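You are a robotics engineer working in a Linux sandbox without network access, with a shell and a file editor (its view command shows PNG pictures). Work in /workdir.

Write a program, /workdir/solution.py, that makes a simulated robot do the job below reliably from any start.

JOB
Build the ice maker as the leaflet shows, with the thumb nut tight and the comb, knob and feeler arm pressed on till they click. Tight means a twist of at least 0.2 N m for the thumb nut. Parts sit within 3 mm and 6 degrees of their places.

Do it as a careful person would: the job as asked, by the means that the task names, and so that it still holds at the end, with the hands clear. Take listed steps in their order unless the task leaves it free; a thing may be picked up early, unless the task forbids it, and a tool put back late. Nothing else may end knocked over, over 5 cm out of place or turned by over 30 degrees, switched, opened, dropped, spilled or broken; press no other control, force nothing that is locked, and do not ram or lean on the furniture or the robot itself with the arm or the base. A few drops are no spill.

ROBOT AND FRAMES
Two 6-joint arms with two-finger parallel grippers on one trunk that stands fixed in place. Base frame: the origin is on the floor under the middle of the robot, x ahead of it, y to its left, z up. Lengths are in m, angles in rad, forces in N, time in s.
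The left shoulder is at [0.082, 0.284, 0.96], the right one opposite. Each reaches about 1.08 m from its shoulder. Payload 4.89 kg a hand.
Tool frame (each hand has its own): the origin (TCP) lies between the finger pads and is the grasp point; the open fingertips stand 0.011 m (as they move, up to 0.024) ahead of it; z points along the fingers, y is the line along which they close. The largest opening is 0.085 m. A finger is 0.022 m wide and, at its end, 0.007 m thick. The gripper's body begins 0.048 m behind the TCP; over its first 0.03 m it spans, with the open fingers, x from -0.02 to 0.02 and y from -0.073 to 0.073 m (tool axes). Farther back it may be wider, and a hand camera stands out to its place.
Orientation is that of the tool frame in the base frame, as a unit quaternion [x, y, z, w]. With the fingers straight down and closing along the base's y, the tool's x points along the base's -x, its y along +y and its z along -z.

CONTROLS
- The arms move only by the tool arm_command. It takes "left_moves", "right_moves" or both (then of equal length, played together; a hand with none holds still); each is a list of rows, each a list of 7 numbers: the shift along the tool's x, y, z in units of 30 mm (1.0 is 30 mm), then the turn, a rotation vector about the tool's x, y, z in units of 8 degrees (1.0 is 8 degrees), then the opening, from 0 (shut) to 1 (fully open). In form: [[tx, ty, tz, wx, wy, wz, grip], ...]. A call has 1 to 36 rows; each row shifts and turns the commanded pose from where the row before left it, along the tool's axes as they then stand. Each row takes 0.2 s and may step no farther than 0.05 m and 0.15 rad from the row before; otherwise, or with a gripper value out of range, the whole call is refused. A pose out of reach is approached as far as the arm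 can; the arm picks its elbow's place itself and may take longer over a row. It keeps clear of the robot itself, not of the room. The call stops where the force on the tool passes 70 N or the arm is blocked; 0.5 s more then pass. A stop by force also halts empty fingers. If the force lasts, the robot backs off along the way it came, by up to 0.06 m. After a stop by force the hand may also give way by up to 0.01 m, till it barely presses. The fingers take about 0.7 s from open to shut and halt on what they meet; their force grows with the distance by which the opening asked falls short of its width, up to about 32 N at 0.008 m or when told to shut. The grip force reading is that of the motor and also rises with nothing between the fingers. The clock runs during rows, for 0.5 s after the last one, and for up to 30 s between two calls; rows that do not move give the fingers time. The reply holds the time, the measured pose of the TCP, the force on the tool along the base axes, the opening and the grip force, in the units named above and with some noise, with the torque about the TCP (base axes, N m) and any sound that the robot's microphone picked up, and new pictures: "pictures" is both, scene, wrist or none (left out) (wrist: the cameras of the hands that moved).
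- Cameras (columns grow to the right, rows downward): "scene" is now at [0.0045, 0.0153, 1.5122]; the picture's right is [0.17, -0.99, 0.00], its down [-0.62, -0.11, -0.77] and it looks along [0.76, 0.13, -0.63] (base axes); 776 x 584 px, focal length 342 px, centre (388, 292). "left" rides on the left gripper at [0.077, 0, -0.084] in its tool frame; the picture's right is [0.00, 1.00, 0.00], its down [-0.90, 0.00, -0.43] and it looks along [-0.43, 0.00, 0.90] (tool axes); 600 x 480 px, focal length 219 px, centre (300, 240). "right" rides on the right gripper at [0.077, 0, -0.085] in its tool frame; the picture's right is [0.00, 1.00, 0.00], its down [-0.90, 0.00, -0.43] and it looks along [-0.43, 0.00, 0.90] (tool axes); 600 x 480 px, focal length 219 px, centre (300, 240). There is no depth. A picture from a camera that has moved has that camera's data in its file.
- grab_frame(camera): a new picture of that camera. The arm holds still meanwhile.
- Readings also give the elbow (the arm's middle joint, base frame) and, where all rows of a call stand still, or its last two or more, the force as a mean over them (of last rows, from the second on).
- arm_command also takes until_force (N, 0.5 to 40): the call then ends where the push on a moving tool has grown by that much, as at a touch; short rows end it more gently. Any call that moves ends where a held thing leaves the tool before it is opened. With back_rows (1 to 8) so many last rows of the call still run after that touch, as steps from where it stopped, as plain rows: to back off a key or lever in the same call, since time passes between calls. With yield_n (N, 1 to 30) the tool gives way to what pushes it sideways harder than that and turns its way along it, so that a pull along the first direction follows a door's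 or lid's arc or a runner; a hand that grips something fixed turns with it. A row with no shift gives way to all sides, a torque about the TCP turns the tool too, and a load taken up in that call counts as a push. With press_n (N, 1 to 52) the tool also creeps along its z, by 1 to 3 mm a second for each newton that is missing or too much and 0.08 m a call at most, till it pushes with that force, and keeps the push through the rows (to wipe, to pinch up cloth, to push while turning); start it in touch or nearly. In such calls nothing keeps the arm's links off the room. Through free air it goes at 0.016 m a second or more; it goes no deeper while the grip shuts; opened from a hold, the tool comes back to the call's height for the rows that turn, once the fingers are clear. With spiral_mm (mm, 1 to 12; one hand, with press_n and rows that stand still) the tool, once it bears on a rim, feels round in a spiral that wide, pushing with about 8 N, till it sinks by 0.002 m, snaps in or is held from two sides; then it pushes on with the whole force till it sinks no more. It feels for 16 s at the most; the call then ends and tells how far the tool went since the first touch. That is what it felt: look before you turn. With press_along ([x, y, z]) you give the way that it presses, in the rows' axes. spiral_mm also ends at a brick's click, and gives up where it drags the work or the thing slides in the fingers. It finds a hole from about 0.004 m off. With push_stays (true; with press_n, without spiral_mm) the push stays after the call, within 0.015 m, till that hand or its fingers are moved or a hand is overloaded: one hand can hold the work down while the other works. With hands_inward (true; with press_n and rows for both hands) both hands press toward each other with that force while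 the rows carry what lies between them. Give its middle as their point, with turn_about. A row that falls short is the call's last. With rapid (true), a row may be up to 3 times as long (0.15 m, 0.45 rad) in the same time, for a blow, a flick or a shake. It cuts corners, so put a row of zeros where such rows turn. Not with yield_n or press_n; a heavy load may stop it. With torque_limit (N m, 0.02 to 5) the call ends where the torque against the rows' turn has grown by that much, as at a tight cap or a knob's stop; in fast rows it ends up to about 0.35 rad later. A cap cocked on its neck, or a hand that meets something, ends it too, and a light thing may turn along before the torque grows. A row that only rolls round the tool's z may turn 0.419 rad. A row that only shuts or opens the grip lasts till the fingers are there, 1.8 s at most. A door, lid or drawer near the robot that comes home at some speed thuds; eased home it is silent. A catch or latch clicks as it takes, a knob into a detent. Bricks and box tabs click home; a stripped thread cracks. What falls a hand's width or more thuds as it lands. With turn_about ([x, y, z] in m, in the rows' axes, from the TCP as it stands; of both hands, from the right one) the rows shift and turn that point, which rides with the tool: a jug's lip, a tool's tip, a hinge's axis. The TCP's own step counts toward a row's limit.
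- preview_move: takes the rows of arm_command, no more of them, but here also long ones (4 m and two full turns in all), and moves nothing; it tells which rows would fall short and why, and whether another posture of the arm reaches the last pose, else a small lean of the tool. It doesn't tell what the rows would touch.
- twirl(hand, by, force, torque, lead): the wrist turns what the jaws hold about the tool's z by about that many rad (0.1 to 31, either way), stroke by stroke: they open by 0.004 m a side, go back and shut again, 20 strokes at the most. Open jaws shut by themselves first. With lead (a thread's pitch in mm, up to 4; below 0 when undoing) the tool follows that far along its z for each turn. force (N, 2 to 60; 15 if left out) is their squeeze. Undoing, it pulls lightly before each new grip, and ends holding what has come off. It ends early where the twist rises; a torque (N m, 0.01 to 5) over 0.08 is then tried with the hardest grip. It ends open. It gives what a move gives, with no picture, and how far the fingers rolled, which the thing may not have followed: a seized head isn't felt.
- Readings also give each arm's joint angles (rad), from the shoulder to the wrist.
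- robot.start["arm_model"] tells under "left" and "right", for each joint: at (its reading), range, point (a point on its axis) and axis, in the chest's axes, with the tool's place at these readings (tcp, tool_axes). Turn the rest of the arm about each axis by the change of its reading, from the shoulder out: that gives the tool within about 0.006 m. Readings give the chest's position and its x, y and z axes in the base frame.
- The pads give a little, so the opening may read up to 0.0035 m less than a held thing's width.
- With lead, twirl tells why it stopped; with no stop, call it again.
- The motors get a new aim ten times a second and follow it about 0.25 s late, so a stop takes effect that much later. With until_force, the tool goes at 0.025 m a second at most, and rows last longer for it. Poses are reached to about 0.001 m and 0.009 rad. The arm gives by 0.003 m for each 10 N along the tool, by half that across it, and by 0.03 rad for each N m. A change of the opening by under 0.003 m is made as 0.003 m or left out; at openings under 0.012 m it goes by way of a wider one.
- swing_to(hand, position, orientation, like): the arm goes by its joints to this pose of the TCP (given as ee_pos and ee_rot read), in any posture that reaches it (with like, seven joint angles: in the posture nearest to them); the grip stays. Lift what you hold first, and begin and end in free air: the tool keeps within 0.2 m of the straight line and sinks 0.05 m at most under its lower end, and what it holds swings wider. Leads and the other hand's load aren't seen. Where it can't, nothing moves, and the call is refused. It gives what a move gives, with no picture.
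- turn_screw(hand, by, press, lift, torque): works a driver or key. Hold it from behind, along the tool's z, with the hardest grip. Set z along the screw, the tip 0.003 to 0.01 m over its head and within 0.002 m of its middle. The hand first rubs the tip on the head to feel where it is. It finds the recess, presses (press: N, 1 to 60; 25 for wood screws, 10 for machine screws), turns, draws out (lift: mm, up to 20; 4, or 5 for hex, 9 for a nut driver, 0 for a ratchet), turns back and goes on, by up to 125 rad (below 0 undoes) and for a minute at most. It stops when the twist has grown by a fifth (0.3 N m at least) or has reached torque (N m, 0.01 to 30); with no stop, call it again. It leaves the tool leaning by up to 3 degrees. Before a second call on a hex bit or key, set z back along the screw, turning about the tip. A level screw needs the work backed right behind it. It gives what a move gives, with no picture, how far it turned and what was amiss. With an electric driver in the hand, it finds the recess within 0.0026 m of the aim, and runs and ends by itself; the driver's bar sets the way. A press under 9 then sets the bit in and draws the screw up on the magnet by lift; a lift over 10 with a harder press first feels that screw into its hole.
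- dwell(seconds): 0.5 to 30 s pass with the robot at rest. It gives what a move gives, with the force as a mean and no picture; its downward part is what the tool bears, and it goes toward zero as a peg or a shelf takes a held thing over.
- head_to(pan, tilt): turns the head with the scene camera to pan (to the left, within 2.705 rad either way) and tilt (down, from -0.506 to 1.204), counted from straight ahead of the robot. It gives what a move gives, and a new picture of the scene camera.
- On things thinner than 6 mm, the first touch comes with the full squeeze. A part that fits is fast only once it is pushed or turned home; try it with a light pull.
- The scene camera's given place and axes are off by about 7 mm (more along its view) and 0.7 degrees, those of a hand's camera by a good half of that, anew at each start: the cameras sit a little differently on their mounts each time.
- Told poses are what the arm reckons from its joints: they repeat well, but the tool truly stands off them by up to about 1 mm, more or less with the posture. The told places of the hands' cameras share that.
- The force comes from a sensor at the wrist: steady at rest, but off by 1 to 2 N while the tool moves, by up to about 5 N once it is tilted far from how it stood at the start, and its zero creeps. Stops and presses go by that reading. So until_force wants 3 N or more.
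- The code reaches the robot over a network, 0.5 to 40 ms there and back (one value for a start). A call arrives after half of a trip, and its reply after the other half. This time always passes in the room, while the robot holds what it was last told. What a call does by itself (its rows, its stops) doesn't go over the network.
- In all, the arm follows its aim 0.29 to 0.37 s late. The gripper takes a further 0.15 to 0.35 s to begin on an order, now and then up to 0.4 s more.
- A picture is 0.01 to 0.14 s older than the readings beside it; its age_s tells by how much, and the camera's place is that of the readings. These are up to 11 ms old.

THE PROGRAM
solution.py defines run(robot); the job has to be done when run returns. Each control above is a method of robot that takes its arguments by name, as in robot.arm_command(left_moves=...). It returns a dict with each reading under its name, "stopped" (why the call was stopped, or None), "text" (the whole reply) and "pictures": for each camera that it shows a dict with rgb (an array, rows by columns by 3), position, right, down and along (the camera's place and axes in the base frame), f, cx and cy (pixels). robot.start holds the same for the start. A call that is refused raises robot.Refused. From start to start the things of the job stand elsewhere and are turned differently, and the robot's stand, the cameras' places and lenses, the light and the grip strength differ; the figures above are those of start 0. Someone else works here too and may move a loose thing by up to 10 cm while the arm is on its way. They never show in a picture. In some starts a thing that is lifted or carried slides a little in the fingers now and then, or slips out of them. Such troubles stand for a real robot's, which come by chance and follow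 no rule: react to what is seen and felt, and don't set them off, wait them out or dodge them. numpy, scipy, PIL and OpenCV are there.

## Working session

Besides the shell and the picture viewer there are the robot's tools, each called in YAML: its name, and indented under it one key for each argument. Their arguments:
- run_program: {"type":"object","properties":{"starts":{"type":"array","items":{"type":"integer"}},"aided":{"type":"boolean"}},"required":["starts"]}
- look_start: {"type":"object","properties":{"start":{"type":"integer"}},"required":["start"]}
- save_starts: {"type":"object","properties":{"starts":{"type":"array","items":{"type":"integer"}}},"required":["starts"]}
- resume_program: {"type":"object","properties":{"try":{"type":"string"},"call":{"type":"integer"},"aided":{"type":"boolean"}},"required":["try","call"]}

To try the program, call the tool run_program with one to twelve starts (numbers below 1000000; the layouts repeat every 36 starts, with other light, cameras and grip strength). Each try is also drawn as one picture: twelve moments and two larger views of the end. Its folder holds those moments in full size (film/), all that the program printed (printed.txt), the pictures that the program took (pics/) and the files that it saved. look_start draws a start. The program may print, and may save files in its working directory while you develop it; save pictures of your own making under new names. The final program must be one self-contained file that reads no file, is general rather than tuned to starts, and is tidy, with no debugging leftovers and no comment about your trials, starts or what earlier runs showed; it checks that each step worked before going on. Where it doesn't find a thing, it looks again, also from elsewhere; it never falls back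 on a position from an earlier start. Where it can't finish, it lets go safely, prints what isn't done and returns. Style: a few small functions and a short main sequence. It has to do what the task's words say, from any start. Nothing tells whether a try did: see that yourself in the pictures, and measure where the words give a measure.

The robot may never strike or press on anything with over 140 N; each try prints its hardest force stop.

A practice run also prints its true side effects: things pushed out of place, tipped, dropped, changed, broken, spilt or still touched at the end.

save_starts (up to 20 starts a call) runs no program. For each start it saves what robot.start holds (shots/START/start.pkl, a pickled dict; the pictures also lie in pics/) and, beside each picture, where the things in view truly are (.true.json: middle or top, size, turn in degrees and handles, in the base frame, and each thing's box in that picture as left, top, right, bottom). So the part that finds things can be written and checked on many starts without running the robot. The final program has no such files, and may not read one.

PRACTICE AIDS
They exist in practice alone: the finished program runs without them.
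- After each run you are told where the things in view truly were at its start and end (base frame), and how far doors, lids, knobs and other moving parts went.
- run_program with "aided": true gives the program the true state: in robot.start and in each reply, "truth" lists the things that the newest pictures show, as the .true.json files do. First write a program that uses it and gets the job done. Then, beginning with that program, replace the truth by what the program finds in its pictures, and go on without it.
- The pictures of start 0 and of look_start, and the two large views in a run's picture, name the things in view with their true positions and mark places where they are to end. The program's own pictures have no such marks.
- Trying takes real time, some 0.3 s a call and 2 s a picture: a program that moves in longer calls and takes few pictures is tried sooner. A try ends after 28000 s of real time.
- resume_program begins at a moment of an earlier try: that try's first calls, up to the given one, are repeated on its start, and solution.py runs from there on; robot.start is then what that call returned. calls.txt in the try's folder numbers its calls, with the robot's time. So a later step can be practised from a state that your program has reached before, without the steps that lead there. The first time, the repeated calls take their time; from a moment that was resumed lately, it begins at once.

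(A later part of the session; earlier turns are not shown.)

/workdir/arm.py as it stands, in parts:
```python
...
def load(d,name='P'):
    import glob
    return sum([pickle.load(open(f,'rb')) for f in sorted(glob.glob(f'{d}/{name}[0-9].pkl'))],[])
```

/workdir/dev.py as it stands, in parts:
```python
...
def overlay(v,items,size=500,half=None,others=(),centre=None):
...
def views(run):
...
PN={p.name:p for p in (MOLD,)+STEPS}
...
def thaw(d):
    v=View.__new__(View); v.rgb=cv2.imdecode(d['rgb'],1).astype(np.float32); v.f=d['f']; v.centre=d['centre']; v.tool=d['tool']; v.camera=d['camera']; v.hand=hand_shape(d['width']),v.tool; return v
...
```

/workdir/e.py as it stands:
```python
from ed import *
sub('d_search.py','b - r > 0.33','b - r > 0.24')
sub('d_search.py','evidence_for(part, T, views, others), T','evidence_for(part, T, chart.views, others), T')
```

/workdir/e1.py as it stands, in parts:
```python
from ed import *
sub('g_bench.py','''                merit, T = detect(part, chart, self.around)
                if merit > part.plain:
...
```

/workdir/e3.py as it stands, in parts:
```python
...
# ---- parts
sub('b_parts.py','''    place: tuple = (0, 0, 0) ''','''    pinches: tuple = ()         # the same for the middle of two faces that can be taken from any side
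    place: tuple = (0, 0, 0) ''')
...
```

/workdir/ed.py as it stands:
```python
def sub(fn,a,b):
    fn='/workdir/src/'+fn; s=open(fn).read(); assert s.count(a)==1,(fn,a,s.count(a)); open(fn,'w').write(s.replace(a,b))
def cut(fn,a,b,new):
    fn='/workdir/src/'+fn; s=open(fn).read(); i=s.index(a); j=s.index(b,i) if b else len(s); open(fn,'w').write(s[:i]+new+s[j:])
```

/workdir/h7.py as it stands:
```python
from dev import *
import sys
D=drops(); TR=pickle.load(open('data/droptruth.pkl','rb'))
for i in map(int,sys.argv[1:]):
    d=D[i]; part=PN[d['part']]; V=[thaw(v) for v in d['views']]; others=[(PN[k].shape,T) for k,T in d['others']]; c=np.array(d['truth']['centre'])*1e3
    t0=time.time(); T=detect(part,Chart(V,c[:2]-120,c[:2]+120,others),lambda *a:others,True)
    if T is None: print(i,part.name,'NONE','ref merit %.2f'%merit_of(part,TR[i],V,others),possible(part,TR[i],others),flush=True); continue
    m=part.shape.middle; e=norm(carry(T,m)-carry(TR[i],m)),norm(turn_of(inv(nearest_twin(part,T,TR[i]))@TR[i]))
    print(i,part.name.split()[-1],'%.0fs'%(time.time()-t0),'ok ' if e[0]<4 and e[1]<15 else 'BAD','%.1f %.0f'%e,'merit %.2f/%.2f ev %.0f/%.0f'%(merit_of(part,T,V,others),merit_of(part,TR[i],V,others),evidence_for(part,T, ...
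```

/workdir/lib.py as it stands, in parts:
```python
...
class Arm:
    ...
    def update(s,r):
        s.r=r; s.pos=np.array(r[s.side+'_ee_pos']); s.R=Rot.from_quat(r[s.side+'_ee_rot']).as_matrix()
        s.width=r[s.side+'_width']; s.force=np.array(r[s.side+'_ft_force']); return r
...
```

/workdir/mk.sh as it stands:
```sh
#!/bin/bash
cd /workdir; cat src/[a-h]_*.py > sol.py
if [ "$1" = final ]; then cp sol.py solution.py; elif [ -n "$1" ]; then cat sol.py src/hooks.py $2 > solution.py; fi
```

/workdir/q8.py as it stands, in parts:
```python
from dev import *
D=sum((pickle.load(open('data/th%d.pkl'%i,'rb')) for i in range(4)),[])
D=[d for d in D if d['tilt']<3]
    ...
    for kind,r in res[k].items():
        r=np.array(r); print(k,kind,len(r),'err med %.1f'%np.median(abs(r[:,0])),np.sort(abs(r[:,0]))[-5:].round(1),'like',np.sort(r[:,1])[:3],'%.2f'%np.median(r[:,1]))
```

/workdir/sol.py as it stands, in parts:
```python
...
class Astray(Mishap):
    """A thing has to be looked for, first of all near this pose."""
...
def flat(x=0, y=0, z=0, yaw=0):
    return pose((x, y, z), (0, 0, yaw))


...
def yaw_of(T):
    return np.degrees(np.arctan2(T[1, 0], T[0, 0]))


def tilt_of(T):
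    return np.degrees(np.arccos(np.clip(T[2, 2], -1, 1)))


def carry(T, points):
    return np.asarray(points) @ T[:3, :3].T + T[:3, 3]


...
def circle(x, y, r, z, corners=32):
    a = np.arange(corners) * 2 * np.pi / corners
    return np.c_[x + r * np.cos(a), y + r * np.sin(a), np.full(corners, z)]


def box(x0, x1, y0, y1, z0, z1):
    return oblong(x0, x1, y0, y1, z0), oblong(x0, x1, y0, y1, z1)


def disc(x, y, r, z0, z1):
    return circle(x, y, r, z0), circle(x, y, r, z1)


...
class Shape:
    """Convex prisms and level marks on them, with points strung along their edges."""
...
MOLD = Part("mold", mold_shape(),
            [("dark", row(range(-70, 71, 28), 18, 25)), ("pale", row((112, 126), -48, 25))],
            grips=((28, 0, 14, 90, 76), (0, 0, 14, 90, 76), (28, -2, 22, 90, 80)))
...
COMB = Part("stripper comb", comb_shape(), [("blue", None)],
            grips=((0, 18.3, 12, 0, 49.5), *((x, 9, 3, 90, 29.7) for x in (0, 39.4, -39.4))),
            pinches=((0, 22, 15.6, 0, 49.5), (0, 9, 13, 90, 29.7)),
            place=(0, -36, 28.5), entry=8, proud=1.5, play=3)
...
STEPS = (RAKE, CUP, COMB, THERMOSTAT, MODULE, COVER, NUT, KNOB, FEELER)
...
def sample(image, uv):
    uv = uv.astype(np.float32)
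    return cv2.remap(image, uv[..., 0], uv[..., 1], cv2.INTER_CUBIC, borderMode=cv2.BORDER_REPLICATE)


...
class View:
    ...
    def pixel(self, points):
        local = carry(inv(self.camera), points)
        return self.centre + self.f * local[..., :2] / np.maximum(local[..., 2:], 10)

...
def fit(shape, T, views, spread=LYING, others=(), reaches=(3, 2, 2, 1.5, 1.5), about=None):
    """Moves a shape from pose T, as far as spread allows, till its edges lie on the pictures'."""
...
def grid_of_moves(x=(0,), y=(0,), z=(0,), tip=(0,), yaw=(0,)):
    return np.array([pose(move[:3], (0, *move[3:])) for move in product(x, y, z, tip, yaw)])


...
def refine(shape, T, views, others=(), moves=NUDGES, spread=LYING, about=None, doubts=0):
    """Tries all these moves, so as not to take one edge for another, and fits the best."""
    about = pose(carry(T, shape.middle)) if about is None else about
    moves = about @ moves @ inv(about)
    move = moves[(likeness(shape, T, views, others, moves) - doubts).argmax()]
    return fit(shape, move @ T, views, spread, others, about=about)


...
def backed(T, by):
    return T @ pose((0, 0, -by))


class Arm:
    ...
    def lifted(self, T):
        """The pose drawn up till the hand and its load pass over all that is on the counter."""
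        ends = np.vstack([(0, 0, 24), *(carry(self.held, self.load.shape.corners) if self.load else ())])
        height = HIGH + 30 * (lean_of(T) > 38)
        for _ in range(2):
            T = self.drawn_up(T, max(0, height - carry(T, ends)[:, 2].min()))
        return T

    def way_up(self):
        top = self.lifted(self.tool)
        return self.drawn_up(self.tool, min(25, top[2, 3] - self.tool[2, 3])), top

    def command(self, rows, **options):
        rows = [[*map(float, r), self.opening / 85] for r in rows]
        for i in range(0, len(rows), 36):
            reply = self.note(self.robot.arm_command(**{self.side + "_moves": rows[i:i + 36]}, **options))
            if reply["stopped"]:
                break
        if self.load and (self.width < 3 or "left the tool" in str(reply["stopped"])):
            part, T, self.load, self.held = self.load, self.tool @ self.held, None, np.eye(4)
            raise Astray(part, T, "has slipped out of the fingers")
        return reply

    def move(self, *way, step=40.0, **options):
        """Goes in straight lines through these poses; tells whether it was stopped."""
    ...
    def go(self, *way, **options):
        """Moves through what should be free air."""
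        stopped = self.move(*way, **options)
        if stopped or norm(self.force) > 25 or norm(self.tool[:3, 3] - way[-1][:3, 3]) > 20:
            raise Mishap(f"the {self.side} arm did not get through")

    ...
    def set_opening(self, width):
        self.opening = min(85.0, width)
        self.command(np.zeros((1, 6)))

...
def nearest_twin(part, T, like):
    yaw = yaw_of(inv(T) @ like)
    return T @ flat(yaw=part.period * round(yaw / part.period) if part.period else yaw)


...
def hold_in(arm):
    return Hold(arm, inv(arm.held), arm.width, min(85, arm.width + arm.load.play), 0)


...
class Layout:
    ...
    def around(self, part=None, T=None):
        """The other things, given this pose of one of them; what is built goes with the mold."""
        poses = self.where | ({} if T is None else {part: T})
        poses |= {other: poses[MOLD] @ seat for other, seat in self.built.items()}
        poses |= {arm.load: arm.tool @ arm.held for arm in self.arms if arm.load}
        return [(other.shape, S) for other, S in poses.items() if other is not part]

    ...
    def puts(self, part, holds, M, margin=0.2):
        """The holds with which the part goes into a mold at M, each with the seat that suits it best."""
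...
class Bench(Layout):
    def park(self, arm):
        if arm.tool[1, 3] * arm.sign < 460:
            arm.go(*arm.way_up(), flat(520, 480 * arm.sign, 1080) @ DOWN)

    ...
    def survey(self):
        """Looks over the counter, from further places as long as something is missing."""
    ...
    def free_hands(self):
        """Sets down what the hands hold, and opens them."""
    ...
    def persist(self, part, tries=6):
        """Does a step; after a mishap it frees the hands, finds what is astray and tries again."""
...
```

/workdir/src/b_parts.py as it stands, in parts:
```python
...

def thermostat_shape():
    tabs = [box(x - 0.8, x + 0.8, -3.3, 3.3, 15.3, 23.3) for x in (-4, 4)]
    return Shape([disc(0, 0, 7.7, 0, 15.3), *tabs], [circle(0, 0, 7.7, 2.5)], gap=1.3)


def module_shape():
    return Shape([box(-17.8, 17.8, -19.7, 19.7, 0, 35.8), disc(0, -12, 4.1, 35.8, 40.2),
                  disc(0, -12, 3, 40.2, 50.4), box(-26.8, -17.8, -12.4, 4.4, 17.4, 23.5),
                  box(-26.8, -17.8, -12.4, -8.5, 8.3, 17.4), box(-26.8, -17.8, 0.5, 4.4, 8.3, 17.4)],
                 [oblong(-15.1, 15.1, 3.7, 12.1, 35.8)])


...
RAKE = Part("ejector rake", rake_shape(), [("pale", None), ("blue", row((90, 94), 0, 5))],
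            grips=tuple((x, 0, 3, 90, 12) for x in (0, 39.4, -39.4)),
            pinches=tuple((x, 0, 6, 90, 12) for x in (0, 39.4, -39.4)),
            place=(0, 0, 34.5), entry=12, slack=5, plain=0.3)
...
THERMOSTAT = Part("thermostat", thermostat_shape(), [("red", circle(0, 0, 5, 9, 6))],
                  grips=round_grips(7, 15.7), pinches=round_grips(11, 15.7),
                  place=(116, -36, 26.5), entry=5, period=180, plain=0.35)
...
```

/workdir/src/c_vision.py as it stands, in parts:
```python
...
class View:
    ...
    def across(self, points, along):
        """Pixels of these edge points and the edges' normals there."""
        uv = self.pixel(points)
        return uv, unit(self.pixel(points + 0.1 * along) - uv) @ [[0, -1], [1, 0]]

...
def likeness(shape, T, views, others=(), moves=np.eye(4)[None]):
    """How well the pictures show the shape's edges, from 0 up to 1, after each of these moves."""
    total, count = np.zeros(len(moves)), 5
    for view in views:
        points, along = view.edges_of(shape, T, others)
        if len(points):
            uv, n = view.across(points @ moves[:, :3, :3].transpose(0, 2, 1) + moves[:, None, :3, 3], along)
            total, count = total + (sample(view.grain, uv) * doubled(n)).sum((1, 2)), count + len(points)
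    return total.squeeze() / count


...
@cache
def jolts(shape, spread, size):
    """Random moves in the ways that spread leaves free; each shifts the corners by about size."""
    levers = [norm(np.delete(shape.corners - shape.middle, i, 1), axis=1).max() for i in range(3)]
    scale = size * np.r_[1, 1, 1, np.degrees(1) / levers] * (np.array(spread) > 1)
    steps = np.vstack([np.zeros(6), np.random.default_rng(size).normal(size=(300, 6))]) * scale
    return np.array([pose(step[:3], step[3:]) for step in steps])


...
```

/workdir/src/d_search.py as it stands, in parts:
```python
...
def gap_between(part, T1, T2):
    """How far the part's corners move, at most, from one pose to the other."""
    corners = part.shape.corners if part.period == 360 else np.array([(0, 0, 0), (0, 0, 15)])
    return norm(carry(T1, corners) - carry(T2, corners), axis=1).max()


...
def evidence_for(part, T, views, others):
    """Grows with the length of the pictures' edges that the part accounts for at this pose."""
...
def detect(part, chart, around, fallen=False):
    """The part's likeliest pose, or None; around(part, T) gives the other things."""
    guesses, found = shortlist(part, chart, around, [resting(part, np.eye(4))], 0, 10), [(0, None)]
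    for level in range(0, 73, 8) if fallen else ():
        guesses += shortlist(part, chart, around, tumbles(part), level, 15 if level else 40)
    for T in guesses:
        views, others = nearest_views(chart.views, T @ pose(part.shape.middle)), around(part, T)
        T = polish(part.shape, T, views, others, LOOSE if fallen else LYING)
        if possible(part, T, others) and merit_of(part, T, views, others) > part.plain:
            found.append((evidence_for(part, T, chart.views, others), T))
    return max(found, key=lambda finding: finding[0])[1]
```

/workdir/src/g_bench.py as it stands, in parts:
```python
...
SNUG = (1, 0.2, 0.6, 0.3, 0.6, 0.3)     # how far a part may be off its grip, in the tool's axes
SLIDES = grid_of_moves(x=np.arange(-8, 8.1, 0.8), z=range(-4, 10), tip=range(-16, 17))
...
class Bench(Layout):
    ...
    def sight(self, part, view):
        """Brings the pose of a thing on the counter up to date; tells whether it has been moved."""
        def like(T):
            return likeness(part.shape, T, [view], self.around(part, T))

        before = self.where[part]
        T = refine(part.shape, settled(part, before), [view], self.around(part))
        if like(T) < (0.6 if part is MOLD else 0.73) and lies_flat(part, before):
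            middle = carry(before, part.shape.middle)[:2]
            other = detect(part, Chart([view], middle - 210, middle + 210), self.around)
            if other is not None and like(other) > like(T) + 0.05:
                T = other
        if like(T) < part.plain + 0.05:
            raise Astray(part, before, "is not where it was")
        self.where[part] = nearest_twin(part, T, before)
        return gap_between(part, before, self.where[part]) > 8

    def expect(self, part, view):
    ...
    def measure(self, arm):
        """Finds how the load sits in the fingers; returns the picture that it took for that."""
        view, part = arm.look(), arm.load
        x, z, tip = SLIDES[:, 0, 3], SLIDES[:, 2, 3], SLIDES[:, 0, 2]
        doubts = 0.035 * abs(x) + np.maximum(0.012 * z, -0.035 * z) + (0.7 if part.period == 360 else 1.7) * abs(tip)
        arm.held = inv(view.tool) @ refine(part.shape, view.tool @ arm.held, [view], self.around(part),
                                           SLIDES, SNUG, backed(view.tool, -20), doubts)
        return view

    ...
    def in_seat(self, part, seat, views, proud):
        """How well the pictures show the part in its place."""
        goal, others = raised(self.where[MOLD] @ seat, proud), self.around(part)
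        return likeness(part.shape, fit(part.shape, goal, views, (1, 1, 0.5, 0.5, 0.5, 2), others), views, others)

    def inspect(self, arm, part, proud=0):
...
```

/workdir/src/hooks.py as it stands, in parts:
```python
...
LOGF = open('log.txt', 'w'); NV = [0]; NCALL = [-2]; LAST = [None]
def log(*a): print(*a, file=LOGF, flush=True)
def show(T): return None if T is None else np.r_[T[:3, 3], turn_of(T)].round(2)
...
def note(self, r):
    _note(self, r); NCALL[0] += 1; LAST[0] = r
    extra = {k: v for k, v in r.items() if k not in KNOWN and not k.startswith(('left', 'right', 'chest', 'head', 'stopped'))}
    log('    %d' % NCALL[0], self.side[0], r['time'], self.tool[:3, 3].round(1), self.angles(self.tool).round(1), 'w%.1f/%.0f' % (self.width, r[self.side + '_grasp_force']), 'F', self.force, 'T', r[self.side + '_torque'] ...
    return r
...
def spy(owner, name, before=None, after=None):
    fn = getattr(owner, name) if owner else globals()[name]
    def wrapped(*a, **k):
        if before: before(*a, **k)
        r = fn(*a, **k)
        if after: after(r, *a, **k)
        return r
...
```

```bash
cd /workdir; cat > q9.py <<'E'
from dev import *
D=sum((pickle.load(open('data/th%d.pkl'%i,'rb')) for i in range(4)),[])
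D=[d for d in D if d['tilt']<3]
tabs=[box(x-.8,x+.8,-3.3,3.3,15.3,23.3) for x in (-4,4)]
sh=Shape([disc(0,0,7.7,0,15.3),*tabs],[circle(0,0,7.7,2.5)],blank=box(-5.2,5.2,-4,4,15,23),gap=1.3)
rng=np.random.default_rng(0); res={}; ims=[]
YAWS=grid_of_moves(x=(-.6,0,.6),y=(-.6,0,.6),yaw=range(-90,90,3))
for d in D:
    v=thaw(d['view']); oth=[(PN[k].shape,T) for k,T in d['others']]; T0=d['T']@flat(yaw=d['yaw']-yaw_of(d['T'])+rng.uniform(-25,25))
    dist=norm(v.camera[:3,3]-T0[:3,3]); kind=d['kind']+('N' if d['kind']=='sight' and dist<185 else '')
    T=refine(sh,T0,[v],oth,YAWS,(1,1,.2,.1,.1,30),T0); e=(yaw_of(T)-d['yaw']+90)%180-90
    res.setdefault(kind,[]).append(e)
    if abs(e)>6 and len(ims)<12:
        im=overlay(v,[(sh,T)],300,others=oth); cv2.putText(im,'%s %s %.0f'%(d['run'],kind,e),(5,20),0,.6,(0,255,255),2); ims.append(im)
for kind,r in res.items(): print(kind,len(r),'err med %.1f'%np.median(np.abs(r)),np.sort(np.abs(r))[-7:].round(1))
ims+=[ims[0]*0]*(12-len(ims)); cv2.imwrite('v/a.png',np.vstack([np.hstack(ims[i:i+4]) for i in (0,4,8)]))
E
OMP_NUM_THREADS=1 timeout 560 python q9.py
```

```text
sight 51 err med 1.7 [ 5.8  6.9  7.8  8.   9.1 17.2 18.8]
sightN 50 err med 1.0 [ 6.8  8.   8.5 11.2 13.2 15.2 17.3]
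held 70 err med 1.4 [22.1 22.9 23.4 23.8 24.7 26.5 31. ]
seat 22 err med 1.1 [ 2.9  3.   3.1  4.5  7.6 13.1 25.3]
```

View /workdir/v/a.png

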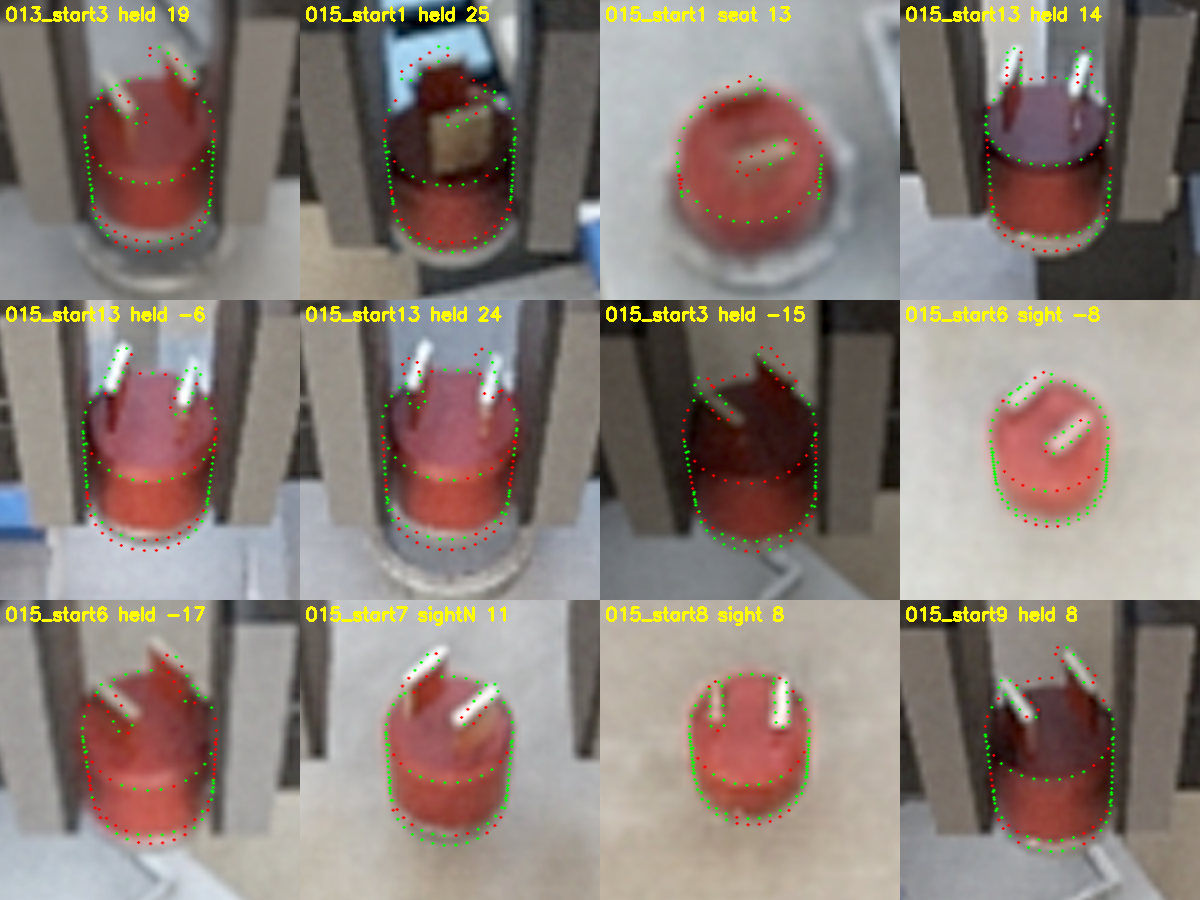

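```bash
cd /workdir; cat > q9.py <<'E'
from dev import *
D=sum((pickle.load(open('data/th%d.pkl'%i,'rb')) for i in range(4)),[])
D=[d for d in D if d['tilt']<3]
tabs=[box(x-.8,x+.8,-3.3,3.3,15.3,23.3) for x in (-4,4)]
sh=Shape([disc(0,0,7.7,0,15.3),*tabs],[circle(0,0,7.7,2.5)],blank=box(-5.2,5.2,-4,4,15,23),gap=1.3)
TB=Shape(tabs,blank=box(-5.2,5.2,-4,4,15,23),gap=.8)
rng=np.random.default_rng(0); res={}; ims=[]
YAWS=grid_of_moves(x=(-.5,0,.5),y=(-.5,0,.5),yaw=range(-90,90,2))
def photo(T,v,side=1.8,sft=.5):
    mv=grid_of_moves(x=np.arange(-2,3)*sft/2,y=np.arange(-2,3)*sft/2,yaw=range(-90,90,1))
    P=np.array([(x+o,y,23.3) for o in (0,-side,side) for x in (-4,4) for y in np.linspace(-2.6,2.6,6)])
    W=T@mv; pts=P@W[:,:3,:3].transpose(0,2,1)+W[:,None,:3,3]; g=sample(v.rgb,v.pixel(pts))[...,1].reshape(len(mv),3,-1)
    s=np.sqrt(np.maximum(0,g[:,0]-g[:,1:].max(1))).mean(1)+ .02*(g[:,0]-g[:,1:].mean(1)).mean(1)
    return W[s.argmax()]
for d in D:
    v=thaw(d['view']); oth=[(PN[k].shape,T) for k,T in d['others']]; T0=d['T']@flat(yaw=d['yaw']-yaw_of(d['T'])+rng.uniform(-25,25))
    dist=norm(v.camera[:3,3]-T0[:3,3]); kind=d['kind']+('N' if d['kind']=='sight' and dist<185 else '')
    T1=fit(sh,T0,[v],(1,1,.2,.1,.1,30),oth)
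    A=refine(TB,T1,[v],oth,YAWS,(.5,.5,.2,.1,.1,30),T1); B=photo(T1,v); C=fit(sh,T1@flat(yaw=yaw_of(inv(T1)@A)),[v],(1,1,.2,.1,.1,30),oth); E=fit(TB,B,[v],(.5,.5,.2,.1,.1,30),oth,(1.5,1.5,1.5))
    for k,T in (('fit',T1),('tabs',A),('photo',B),('tabs+fit',C),('photo+fit',E)):
        e=(yaw_of(T)-d['yaw']+90)%180-90; res.setdefault((k,kind),[]).append(e)
for k in sorted(res): r=res[k]; print(k,len(r),'err med %.1f'%np.median(np.abs(r)),np.sort(np.abs(r))[-7:].round(1))
E
OMP_NUM_THREADS=1 timeout 560 python q9.py
```

```text
('fit', 'held') 70 err med 1.9 [11.4 12.3 13.8 17.3 19.7 19.8 31. ]
('fit', 'seat') 22 err med 1.5 [ 4.7  5.4  5.8  6.8 12.8 23.  26.1]
('fit', 'sight') 51 err med 1.8 [ 6.4  7.9  8.3  8.4  8.4  9.5 23.6]
('fit', 'sightN') 50 err med 2.2 [ 5.7  5.9  6.8  7.1  8.1  8.5 12.7]
('photo', 'held') 70 err med 1.1 [22.1 42.  42.  43.8 72.7 72.7 78.6]
('photo', 'seat') 22 err med 1.1 [ 1.7  1.7  1.8  2.3  2.3  4.1 59. ]
('photo', 'sight') 51 err med 0.8 [ 2.   2.3  3.1  3.5  4.   4.  42.1]
('photo', 'sightN') 50 err med 0.6 [ 2.   2.3  2.4  2.9 11.3 16.9 22.7]
('photo+fit', 'held') 70 err med 0.6 [20.9 41.2 42.5 46.8 67.8 72.8 75.8]
('photo+fit', 'seat') 22 err med 0.5 [ 1.1  1.3  1.4  1.4  1.5  1.6 65.9]
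('photo+fit', 'sight') 51 err med 0.7 [ 1.6  2.   2.   2.4  2.7  4.4 40.9]
('photo+fit', 'sightN') 50 err med 0.6 [ 1.4  1.6  1.7  1.8  3.8 23.2 30.9]
('tabs', 'held') 70 err med 0.6 [ 2.3  2.8  3.   3.   3.1  5.7 21.8]
('tabs', 'seat') 22 err med 0.5 [0.7 0.8 0.8 1.3 2.2 2.4 4.8]
('tabs', 'sight') 51 err med 0.9 [ 2.4  2.8  2.8  2.8  3.3  5.5 19.2]
('tabs', 'sightN') 50 err med 0.6 [ 1.6  1.7  2.   2.3 18.  29.2 63. ]
('tabs+fit', 'held') 70 err med 0.7 [3.  4.  4.  4.2 4.5 6.8 9.6]
('tabs+fit', 'seat') 22 err med 0.9 [1.8 2.  2.1 2.3 2.7 2.7 7.4]
('tabs+fit', 'sight') 51 err med 0.8 [ 2.6  2.6  2.7  2.9  3.7  4.8 15.6]
('tabs+fit', 'sightN') 50 err med 0.6 [ 2.3  2.3  2.8  3.6 16.9 31.7 60.9]
```

```bash
cd /workdir; cat > e5.py <<'E'
from ed import *
cut('b_parts.py','def thermostat_shape','def module_shape','''def thermostat_shape(body=True):
    tabs = [box(x - 0.8, x + 0.8, -3.3, 3.3, 15.3, 23.3) for x in (-4, 4)]
    return Shape(tabs + body * [disc(0, 0, 7.7, 0, 15.3)], body * [circle(0, 0, 7.7, 2.5)],
                 blank=box(-5.2, 5.2, -4, 4, 15, 23), gap=1.3 if body else 0.8)


''')
sub('c_vision.py','''@cache
def jolts(''','''TABS, SPINS = thermostat_shape(body=False), grid_of_moves(x=(-0.5, 0, 0.5), y=(-0.5, 0, 0.5), yaw=range(-90, 90, 2))


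def aligned(part, T, views, others):
    """The thermostat is round, so its tabs alone tell how it is turned."""
    if part is not THERMOSTAT:
        return T
    tabs = refine(TABS, T, views, others, SPINS, (0.5, 0.5, 0.2, 0.1, 0.1, 30), T, 0.15 * abs(SPINS[:, 1, 0]) ** 0.5)
    return T @ flat(yaw=yaw_of(inv(T) @ tabs))


@cache
def jolts(''')
sub('g_bench.py','''        if like(T) < part.plain + 0.05:
            raise Astray(part, before, "is not where it was")
        self.where[part] = nearest_twin(part, T, before)
        return gap_between(part, before, self.where[part]) > 8
''','''        if like(T) < part.plain - 0.05:
            raise Astray(part, before, "is not where it was")
        T = self.where[part] = nearest_twin(part, aligned(part, T, [view], self.around(part)), before)
        return gap_between(part, before, T) > 8 or abs(yaw_of(inv(before) @ T)) > 15
''')
sub('g_bench.py','''        arm.held = inv(view.tool) @ refine(part.shape, view.tool @ arm.held, [view], self.around(part),
                                           SLIDES, SNUG, backed(view.tool, -20), doubts)
''','''        T = refine(part.shape, view.tool @ arm.held, [view], self.around(part),
                   SLIDES, SNUG, backed(view.tool, -20), doubts)
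        arm.held = inv(view.tool) @ aligned(part, T, [view], self.around(part))
''')
sub('g_bench.py','''        return likeness(part.shape, fit(part.shape, goal, views, (1, 1, 0.5, 0.5, 0.5, 2), others), views, others)
''','''        T = aligned(part, fit(part.shape, goal, views, (1, 1, 0.5, 0.5, 0.5, 2), others), views, others)
        return likeness(part.shape, T, views, others) * (abs(yaw_of(inv(goal) @ T)) < 5)
''')
sub('d_search.py','''            found.append((evidence_for(part, T, chart.views, others), T))''','''            found.append((evidence_for(part, T, chart.views, others), aligned(part, T, views, others)))''')
E
python e5.py; ./mk.sh; cat > q9.py <<'E'
from dev import *
D=sum((pickle.load(open('data/th%d.pkl'%i,'rb')) for i in range(4)),[])
D=[d for d in D if d['tilt']<3]; sh=THERMOSTAT.shape
rng=np.random.default_rng(0); res={}; ims=[]
for d in D:
  v=thaw(d['view']); oth=[(PN[k].shape,T) for k,T in d['others']]
  for k,off in (('0',0),('15',15),('80',80)):
    T0=d['T']@flat(yaw=d['yaw']-yaw_of(d['T'])+off*rng.choice([-1,1])+rng.normal())
    dist=norm(v.camera[:3,3]-T0[:3,3]); kind=d['kind']+('N' if d['kind']=='sight' and dist<185 else '')
    T1=fit(sh,T0,[v],(1,1,.2,.1,.1,30 if kind[:2]=='si' else .3),oth); T=aligned(THERMOSTAT,T1,[v],oth)
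    e=(yaw_of(T)-d['yaw']+90)%180-90; res.setdefault((k,kind),[]).append(e)
for k in sorted(res): r=res[k]; print(k,len(r),'err med %.1f'%np.median(np.abs(r)),np.sort(np.abs(r))[-7:].round(1))
V=views('024_start105'); T=flat(719.59,145.24,885,-105.01)
ims=[overlay(V[n],[(RAKE.shape,T)],450) for n in (9,10,13,14)]; print([round(float(likeness(RAKE.shape,T,[V[n]])),2) for n in (9,10,11,12,13,14)])
cv2.imwrite('v/a.png',np.vstack([np.hstack(ims[:2]),np.hstack(ims[2:])]))
E
OMP_NUM_THREADS=1 timeout 560 python q9.py; grep -n -B2 "detect ejector rake None" runs/024_start105/log.txt | cut -c1-150
```

```text
('0', 'held') 70 err med 0.6 [ 1.6  1.9  1.9  3.1  3.6  5.1 21.6]
('0', 'seat') 22 err med 0.5 [0.7 0.9 1.2 1.3 1.3 1.5 3.1]
('0', 'sight') 51 err med 0.8 [2.5 2.6 2.6 3.3 3.4 6.7 9.1]
('0', 'sightN') 50 err med 0.6 [ 1.5  1.5  1.5  1.6  1.9 22.1 23.5]
('15', 'held') 70 err med 0.6 [ 2.2  2.5  4.7  6.7 11.4 18.3 25.4]
('15', 'seat') 22 err med 0.8 [1.5 2.3 2.7 2.8 4.7 6.9 7.2]
('15', 'sight') 51 err med 0.9 [ 2.4  3.   3.9  4.6  8.9  9.3 22.8]
('15', 'sightN') 50 err med 0.6 [ 1.5  1.5  1.5  1.6  1.8 22.8 29.2]
('80', 'held') 70 err med 76.2 [80.8 81.1 81.1 81.6 82.8 84.5 89.5]
('80', 'seat') 22 err med 79.3 [81.7 82.8 83.7 86.  88.5 88.5 90. ]
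('80', 'sight') 51 err med 81.6 [89.4 89.7 89.8 89.8 89.8 89.8 89.9]
('80', 'sightN') 50 err med 77.0 [83.4 85.3 86.9 88.  88.5 89.2 89.7]
[0.0, 0.0, 0.34, 0.63, 0.59, 0.59]
58-    28 r 83.6 [ 720.   146.3 1007.8] [ 1.1 -1.5 75. ] w85.1/0 F [-0.2 -0.2 -0.5] T [0.03, -0.04, 0.01]  
59-  view 11
60: detect ejector rake None
```

View /workdir/v/a.png

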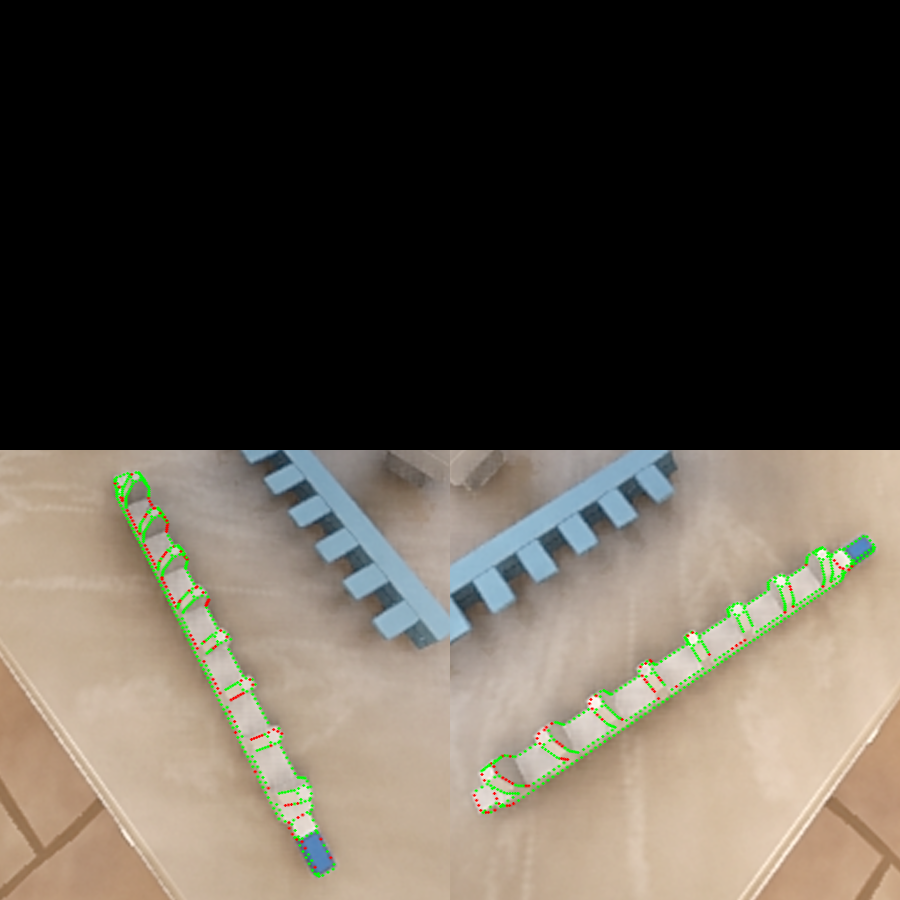

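```bash
cd /workdir; python - <<'E'
from ed import *
sub('c_vision.py','''    total, count = np.zeros(len(moves)), 5
''','''    total, count, turns = np.zeros(len(moves)), 5, moves[:, :3, :3].transpose(0, 2, 1)
''')
sub('c_vision.py','view.across(points @ moves[:, :3, :3].transpose(0, 2, 1) + moves[:, None, :3, 3], along)','view.across(points @ turns + moves[:, None, :3, 3], along @ turns)')
E
./mk.sh; sed -i '/^V=views/,$d' q9.py; OMP_NUM_THREADS=1 timeout 560 python q9.py
```

```text
('0', 'held') 70 err med 0.6 [1.6 1.9 1.9 1.9 2.7 3.1 3.6]
('0', 'seat') 22 err med 0.5 [0.7 0.9 1.2 1.3 1.3 1.5 3.1]
('0', 'sight') 51 err med 0.8 [2.1 2.5 2.6 3.3 3.4 6.7 9.1]
('0', 'sightN') 50 err med 0.6 [ 1.5  1.5  1.5  1.5  1.6  1.9 23.5]
('15', 'held') 70 err med 0.6 [ 2.3  3.   3.3  4.2  4.7  6.7 18.3]
('15', 'seat') 22 err med 0.5 [0.8 0.9 0.9 1.  1.1 1.9 3. ]
('15', 'sight') 51 err med 0.9 [1.8 1.9 2.3 2.8 3.  3.9 4.4]
('15', 'sightN') 50 err med 0.6 [ 1.4  1.5  1.5  1.6  1.6  1.8 29.2]
('80', 'held') 70 err med 0.6 [2.1 2.3 2.9 3.1 3.2 3.4 4.8]
('80', 'seat') 22 err med 0.6 [0.7 0.8 1.  1.1 1.2 1.2 4. ]
('80', 'sight') 51 err med 0.8 [ 3.5  3.8  3.9  4.  68.  80.4 89.8]
('80', 'sightN') 50 err med 0.6 [ 1.4  1.6  1.7  2.6  2.9 61.5 88. ]
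```

```bash
cd /workdir; cat > x3.py <<'E'
# practice harness: lets parts fall on their way, to exercise the recovery
import zlib
PENDING=set(); RNG=[None]
_insert=Bench.insert
def insert(self,arm):
    part=arm.load
    if part in PENDING:
        PENDING.discard(part); rng=RNG[0]
        seat=self.puts(part,[hold_in(arm)],self.where[MOLD],-1.5)[0][1]
        for o in self.arms:
            if o is not arm: self.park(o)
        arm.go(*arm.way_up()); rows=[]
        arm.command=lambda r,**k:(rows.extend(r),{'stopped':None})[1]
        arm.move(arm.lifted(self.where[MOLD]@seat@inv(arm.held))); del arm.command
        k=int(rng.integers(max(1,len(rows)-1))); w=arm.width
        rows=[[*map(float,r),0 if i<k else (w+4)/85] for i,r in enumerate(rows)][:min(36,k+3)]+[[0]*6+[(w+4)/85]]
        arm.note(arm.robot.arm_command(**{arm.side+'_moves':rows[:36]}))
        T=arm.tool@arm.held; arm.load,arm.held=None,np.eye(4); arm.set_opening(0); log('DROP',part.name,show(T))
        raise Astray(part,T,'has slipped out of the fingers')
    return _insert(self,arm)
Bench.insert=insert
def told(r,self,part,near):
    t=LAST[0].get('truth'); t=t['things'] if isinstance(t,dict) else t or []
    for x in t:
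        if x['name'].endswith(part.name): log('  TRUTH',x['name'],x['centre'],'tilt',x.get('tilt'),'| found',None if part not in self.where else (carry(self.where[part],part.shape.middle).round(),round(tilt_of(self.where[part]))))
spy(Bench,'hunt',after=told)
def run(robot):
    b=Bench([Arm(robot,s) for s in ('left','right')]); b.survey(); rng=RNG[0]=np.random.default_rng(zlib.crc32(robot.start['pictures']['left']['rgb'].tobytes()))
    PENDING.update(p for p in STEPS if rng.random()<(.25 if p in (RAKE,COMB) else .7))
    for part in STEPS:
        try: b.persist(part)
        except Mishap as e:
            print('FAILED',part.name,e); log('FAILED',part.name,e)
            with suppress(Mishap): b.free_hands()
    for a in b.arms: b.park(a)
E
sed -i "s/^def log(\*a): print(\*a, file=LOGF, flush=True)/_print = print\ndef log(*a): _print(*a, file=LOGF, flush=True)\ndef print(*a): _print(*a); log(*a)/" src/hooks.py
./mk.sh dev x3.py; OMP_NUM_THREADS=1 timeout 560 python h7.py 14 23 32 41 42 3
```

```text
14 thermostat 40s ok  0.7 1 merit 0.73/0.74 ev 94/96
23 thermostat 43s ok  0.1 1 merit 0.70/0.69 ev 88/87
32 thermostat 48s ok  0.3 1 merit 0.78/0.80 ev 87/90
41 thermostat 41s BAD 4.8 105 merit 0.55/0.62 ev 58/50
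42 module 87s ok  0.0 0 merit 0.57/0.57 ev 195/195
3 thermostat 44s BAD 7.8 90 merit 0.63/0.53 ev 57/40
```

run_program:
  starts: [0,4,19]
  aided: true

```text
start 0: the program ran to its end; ended at 410 s after 173 calls; force stops 0; side effects: none; picture: runs/025_start0/film.png
truly, at the start (base frame, m): ejector rake middle [0.716, 0.378, 0.9], turned 158.0 degrees; fill cup middle [0.636, 0.039, 0.908], turned 102.0 degrees; mold thermostat middle [0.841, 0.334, 0.893], turned 44.0 degrees; drive module middle [0.853, -0.094, 0.91], turned 21.0 degrees; head cover middle [0.782, -0.269, 0.905], turned -66.0 degrees; stripper comb middle [0.718, 0.553, 0.893], turned -129.0 degrees; thumb nut middle [0.659, -0.107, 0.893], turned 66.0 degrees; size knob middle [0.76, -0.059, 0.892], turned -51.0 degrees; feeler arm middle [0.663, 0.171, 0.894], turned -92.0 degrees
truly, at the end (base frame, m): ejector rake middle [0.785, 0.129, 0.934], turned -90.0 degrees; fill cup middle [0.785, 0.23, 0.928], turned -90.0 degrees; mold thermostat middle [0.718, 0.088, 0.893], turned 166.0 degrees; drive module middle [0.853, -0.094, 0.91], turned 21.0 degrees; head cover middle [0.782, -0.269, 0.905], turned -66.0 degrees; stripper comb middle [0.759, 0.135, 0.922], turned -90.0 degrees; thumb nut middle [0.659, -0.107, 0.893], turned 66.0 degrees; size knob middle [0.76, -0.059, 0.892], turned -51.0 degrees; feeler arm middle [0.663, 0.171, 0.894], turned -92.0 degrees; bread roll middle [0.87, 0.56, 0.908]; start relay middle [0.943, -0.551, 1.025], turned -90.0 degrees; door switch middle [0.939, -0.554, 0.966], turned -89.0 degrees
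truly, parts that move: relay drawer slides from 0 (shut) to 110 (open) mm: 0 at the start, 0 to 0 on the way, 0 at the end; door switch drawer slides from 0 (shut) to 110 (open) mm: 0 at the start, 0 to 0 on the way, 0 at the end; union drawer slides from 0 (shut) to 110 (open) mm: 0 at the start, 0 to 0 on the way, 0 at the end; overload drawer slides from 0 (shut) to 110 (open) mm: -0 at the start, -0 to -0 on the way, -0 at the end
Trouble: the thermostat has slipped out of the fingers.
Trouble: there is no way to bring the thermostat to hand.
Trouble: there is no way to bring the thermostat to hand.
Trouble: there is no way to bring the thermostat to hand.
Trouble: there is no way to bring the thermostat to hand.
Trouble: there is no way to bring the thermostat to hand.
FAILED thermostat there is no way to bring the thermostat to hand
Trouble: there is no way to bring the thermostat to hand.
Trouble: there is no way to bring the thermostat to hand.
Trouble: there is no way to bring the thermostat to hand.
Trouble: there is no way to bring the thermostat to hand.
Trouble: there is no way to bring the thermostat to hand.
Trouble: there is no way to bring the thermostat to hand.
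FAILED drive module there is no way to bring the thermostat to hand
Trouble: there is no way to bring the thermostat to hand.
Trouble: there is no way to bring the thermostat to hand.
Trouble: there is no way to bring the thermostat to hand.
Trouble: there is no way to bring the thermostat to hand.
Trouble: there is no way to bring the thermostat to hand.
Trouble: there is no way to bring the thermostat to hand.
FAILED head cover there is no way to bring the thermostat to hand
Trouble: there is no way to bring the thermostat to hand.
Trouble: there is no way to bring the thermostat to hand.
Trouble: there is no way to bring the thermostat to hand.
Trouble: there is no way to bring the thermostat to hand.
Trouble: there is no way to bring the thermostat to hand.
Trouble: there is no way to bring the thermostat to hand.
FAILED thumb nut there is no way to bring the thermostat to hand
Trouble: there is no way to bring the thermostat to hand.
Trouble: there is no way to bring the thermostat to hand.
Trouble: there is no way to bring the thermostat to hand.
Trouble: there is no way to bring the thermostat to hand.
Trouble: there is no way to bring the thermostat to hand.
Trouble: there is no way to bring the thermostat to hand.
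FAILED size knob there is no way to bring the thermostat to hand
Trouble: there is no way to bring the thermostat to hand.
Trouble: there is no way to bring the thermostat to hand.
Trouble: there is no way to bring the thermostat to hand.
Trouble: there is no way to bring the thermostat to hand.
Trouble: there is no way to bring the thermostat to hand.
Trouble: there is no way to bring the thermostat to hand.
FAILED feeler arm there is no way to bring the thermostat to hand

start 4: the program ran to its end; ended at 609 s after 242 calls; force stops 0; side effects: none; picture: runs/025_start4/film.png
truly, at the start (base frame, m): ejector rake middle [0.667, 0.265, 0.9], turned 105.0 degrees; fill cup middle [0.894, 0.243, 0.908], turned 45.0 degrees; mold thermostat middle [0.833, 0.276, 0.893], turned 53.0 degrees; drive module middle [0.807, -0.201, 0.91], turned 128.0 degrees; head cover middle [0.839, -0.329, 0.905], turned -74.0 degrees; stripper comb middle [0.704, 0.424, 0.893], turned 13.0 degrees; thumb nut middle [0.675, -0.162, 0.893], turned 159.0 degrees; size knob middle [0.687, -0.06, 0.892], turned -59.0 degrees; feeler arm middle [0.665, 0.076, 0.894], turned -56.0 degrees
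truly, at the end (base frame, m): ejector rake middle [0.816, 0.029, 0.934], turned -90.0 degrees; fill cup middle [0.816, 0.13, 0.928], turned -90.0 degrees; mold thermostat middle [0.8, 0.045, 0.937], turned 91.0 degrees; drive module middle [0.807, -0.201, 0.91], turned 128.0 degrees; head cover middle [0.839, -0.329, 0.905], turned -74.0 degrees; stripper comb middle [0.789, 0.036, 0.922], turned -90.0 degrees; thumb nut middle [0.675, -0.162, 0.893], turned 159.0 degrees; size knob middle [0.687, -0.06, 0.892], turned -59.0 degrees; feeler arm middle [0.665, 0.076, 0.894], turned -56.0 degrees; bread roll middle [0.92, 0.46, 0.908]
truly, parts that move: sandwich press switch turns from -7 (shut) to 7 (open) degrees: -7 at the start, -7 to -7 on the way, -7 at the end; relay drawer slides from 0 (shut) to 110 (open) mm: 0 at the start, 0 to 0 on the way, 0 at the end; door switch drawer slides from 0 (shut) to 110 (open) mm: 0 at the start, 0 to 0 on the way, 0 at the end; union drawer slides from 0 (shut) to 110 (open) mm: 0 at the start, 0 to 0 on the way, 0 at the end; overload drawer slides from 0 (shut) to 110 (open) mm: -0 at the start, -0 to -0 on the way, -0 at the end
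t of the fingers.
Trouble: the thermostat has slipped out of the fingers.
Trouble: there is no way to bring the thermostat to hand.
Trouble: there is no way to bring the thermostat to hand.
Trouble: there is no way to bring the thermostat to hand.
Trouble: there is no way to bring the thermostat to hand.
Trouble: there is no way to bring the thermostat to hand.
FAILED thermostat there is no way to bring the thermostat to hand
Trouble: there is no way to bring the thermostat to hand.
Trouble: there is no way to bring the thermostat to hand.
Trouble: there is no way to bring the thermostat to hand.
Trouble: there is no way to bring the thermostat to hand.
Trouble: there is no way to bring the thermostat to hand.
Trouble: there is no way to bring the thermostat to hand.
FAILED drive module there is no way to bring the thermostat to hand
Trouble: there is no way to bring the thermostat to hand.
Trouble: there is no way to bring the thermostat to hand.
Trouble: there is no way to bring the thermostat to hand.
Trouble: there is no way to bring the thermostat to hand.
Trouble: there is no way to bring the thermostat to hand.
Trouble: there is no way to bring the thermostat to hand.
FAILED head cover there is no way to bring the thermostat to hand
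Trouble: there is no way to bring the thermostat to hand.
Trouble: there is no way to bring the thermostat to hand.
Trouble: there is no way to bring the thermostat to hand.
Trouble: there is no way to bring the thermostat to hand.
Trouble: there is no way to bring the thermostat to hand.
Trouble: there is no way to bring the thermostat to hand.
FAILED thumb nut there is no way to bring the thermostat to hand
Trouble: there is no way to bring the thermostat to hand.
Trouble: there is no way to bring the thermostat to hand.
Trouble: there is no way to bring the thermostat to hand.
Trouble: there is no way to bring the thermostat to hand.
Trouble: there is no way to bring the thermostat to hand.
Trouble: there is no way to bring the thermostat to hand.
FAILED size knob there is no way to bring the thermostat to hand
Trouble: there is no way to bring the thermostat to hand.
Trouble: there is no way to bring the thermostat to hand.
Trouble: there is no way to bring the thermostat to hand.
Trouble: there is no way to bring the thermostat to hand.
Trouble: there is no way to bring the thermostat to hand.
Trouble: there is no way to bring the thermostat to hand.
FAILED feeler arm there is no way to bring the thermostat to hand

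start 19: the program ran to its end; ended at 620 s after 307 calls; force stops 0; side effects: none; picture: runs/025_start19/film.png
truly, at the start (base frame, m): ejector rake middle [0.754, 0.311, 0.9], turned 174.0 degrees; fill cup middle [0.882, 0.245, 0.908], turned -23.0 degrees; mold thermostat middle [0.722, 0.142, 0.893], turned -173.0 degrees; drive module middle [0.777, -0.146, 0.91], turned 22.0 degrees; head cover middle [0.831, -0.243, 0.905], turned -57.0 degrees; stripper comb middle [0.719, 0.479, 0.893], turned 144.0 degrees; thumb nut middle [0.904, -0.141, 0.893], turned 2.0 degrees; size knob middle [0.664, -0.141, 0.892], turned 80.0 degrees; feeler arm middle [0.674, 0.008, 0.894], turned -119.0 degrees
truly, at the end (base frame, m): ejector rake middle [0.805, 0.05, 0.934], turned -90.0 degrees; fill cup middle [0.805, 0.151, 0.928], turned -90.0 degrees; mold thermostat middle [0.713, 0.215, 0.893], turned -174.0 degrees; drive module middle [0.81, -0.058, 0.936], turned -90.0 degrees; head cover middle [0.778, -0.144, 0.912], turned 177.0 degrees; stripper comb middle [0.779, 0.056, 0.922], turned -90.0 degrees; thumb nut middle [0.904, -0.141, 0.893], turned 2.0 degrees; size knob middle [0.664, -0.141, 0.892], turned 80.0 degrees; feeler arm middle [0.674, 0.008, 0.894], turned -119.0 degrees; bread roll middle [0.92, 0.51, 0.908]
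truly, parts that move: sandwich press switch turns from -7 (shut) to 7 (open) degrees: -7 at the start, -7 to -7 on the way, -7 at the end; relay drawer slides from 0 (shut) to 110 (open) mm: 0 at the start, 0 to 0 on the way, 0 at the end; door switch drawer slides from 0 (shut) to 110 (open) mm: 0 at the start, 0 to 0 on the way, 0 at the end; union drawer slides from 0 (shut) to 110 (open) mm: 0 at the start, 0 to 0 on the way, 0 at the end; overload drawer slides from 0 (shut) to 110 (open) mm: -0 at the start, -0 to -0 on the way, -0 at the end; o-ring drawer slides from 0 (shut) to 110 (open) mm: 0 at the start, 0 to 0 on the way, 0 at the end
Trouble: the thermostat has been moved.
Trouble: the thermostat has been moved.
Trouble: the thermostat has been moved.
Trouble: the thermostat has been moved.
Trouble: the thermostat has been moved.
Trouble: the thermostat has been moved.
FAILED thermostat the thermostat has been moved
Trouble: the drive module has slipped out of the fingers.
Trouble: the drive module has slipped out of the fingers.
Trouble: the drive module has been moved.
Trouble: the head cover has slipped out of the fingers.
Trouble: there is no way to bring the head cover to hand.
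Trouble: there is no way to bring the head cover to hand.
Trouble: there is no way to bring the head cover to hand.
Trouble: there is no way to bring the head cover to hand.
Trouble: there is no way to bring the head cover to hand.
FAILED head cover there is no way to bring the head cover to hand
Trouble: there is no way to bring the head cover to hand.
Trouble: there is no way to bring the head cover to hand.
Trouble: there is no way to bring the head cover to hand.
Trouble: there is no way to bring the head cover to hand.
Trouble: there is no way to bring the head cover to hand.
Trouble: there is no way to bring the head cover to hand.
FAILED thumb nut there is no way to bring the head cover to hand
Trouble: there is no way to bring the head cover to hand.
Trouble: there is no way to bring the head cover to hand.
Trouble: there is no way to bring the head cover to hand.
Trouble: there is no way to bring the head cover to hand.
Trouble: there is no way to bring the head cover to hand.
Trouble: there is no way to bring the head cover to hand.
FAILED size knob there is no way to bring the head cover to hand
Trouble: there is no way to bring the head cover to hand.
Trouble: there is no way to bring the head cover to hand.
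Trouble: there is no way to bring the head cover to hand.
Trouble: there is no way to bring the head cover to hand.
Trouble: there is no way to bring the head cover to hand.
Trouble: there is no way to bring the head cover to hand.
FAILED feeler arm there is no way to bring the head cover to hand
```

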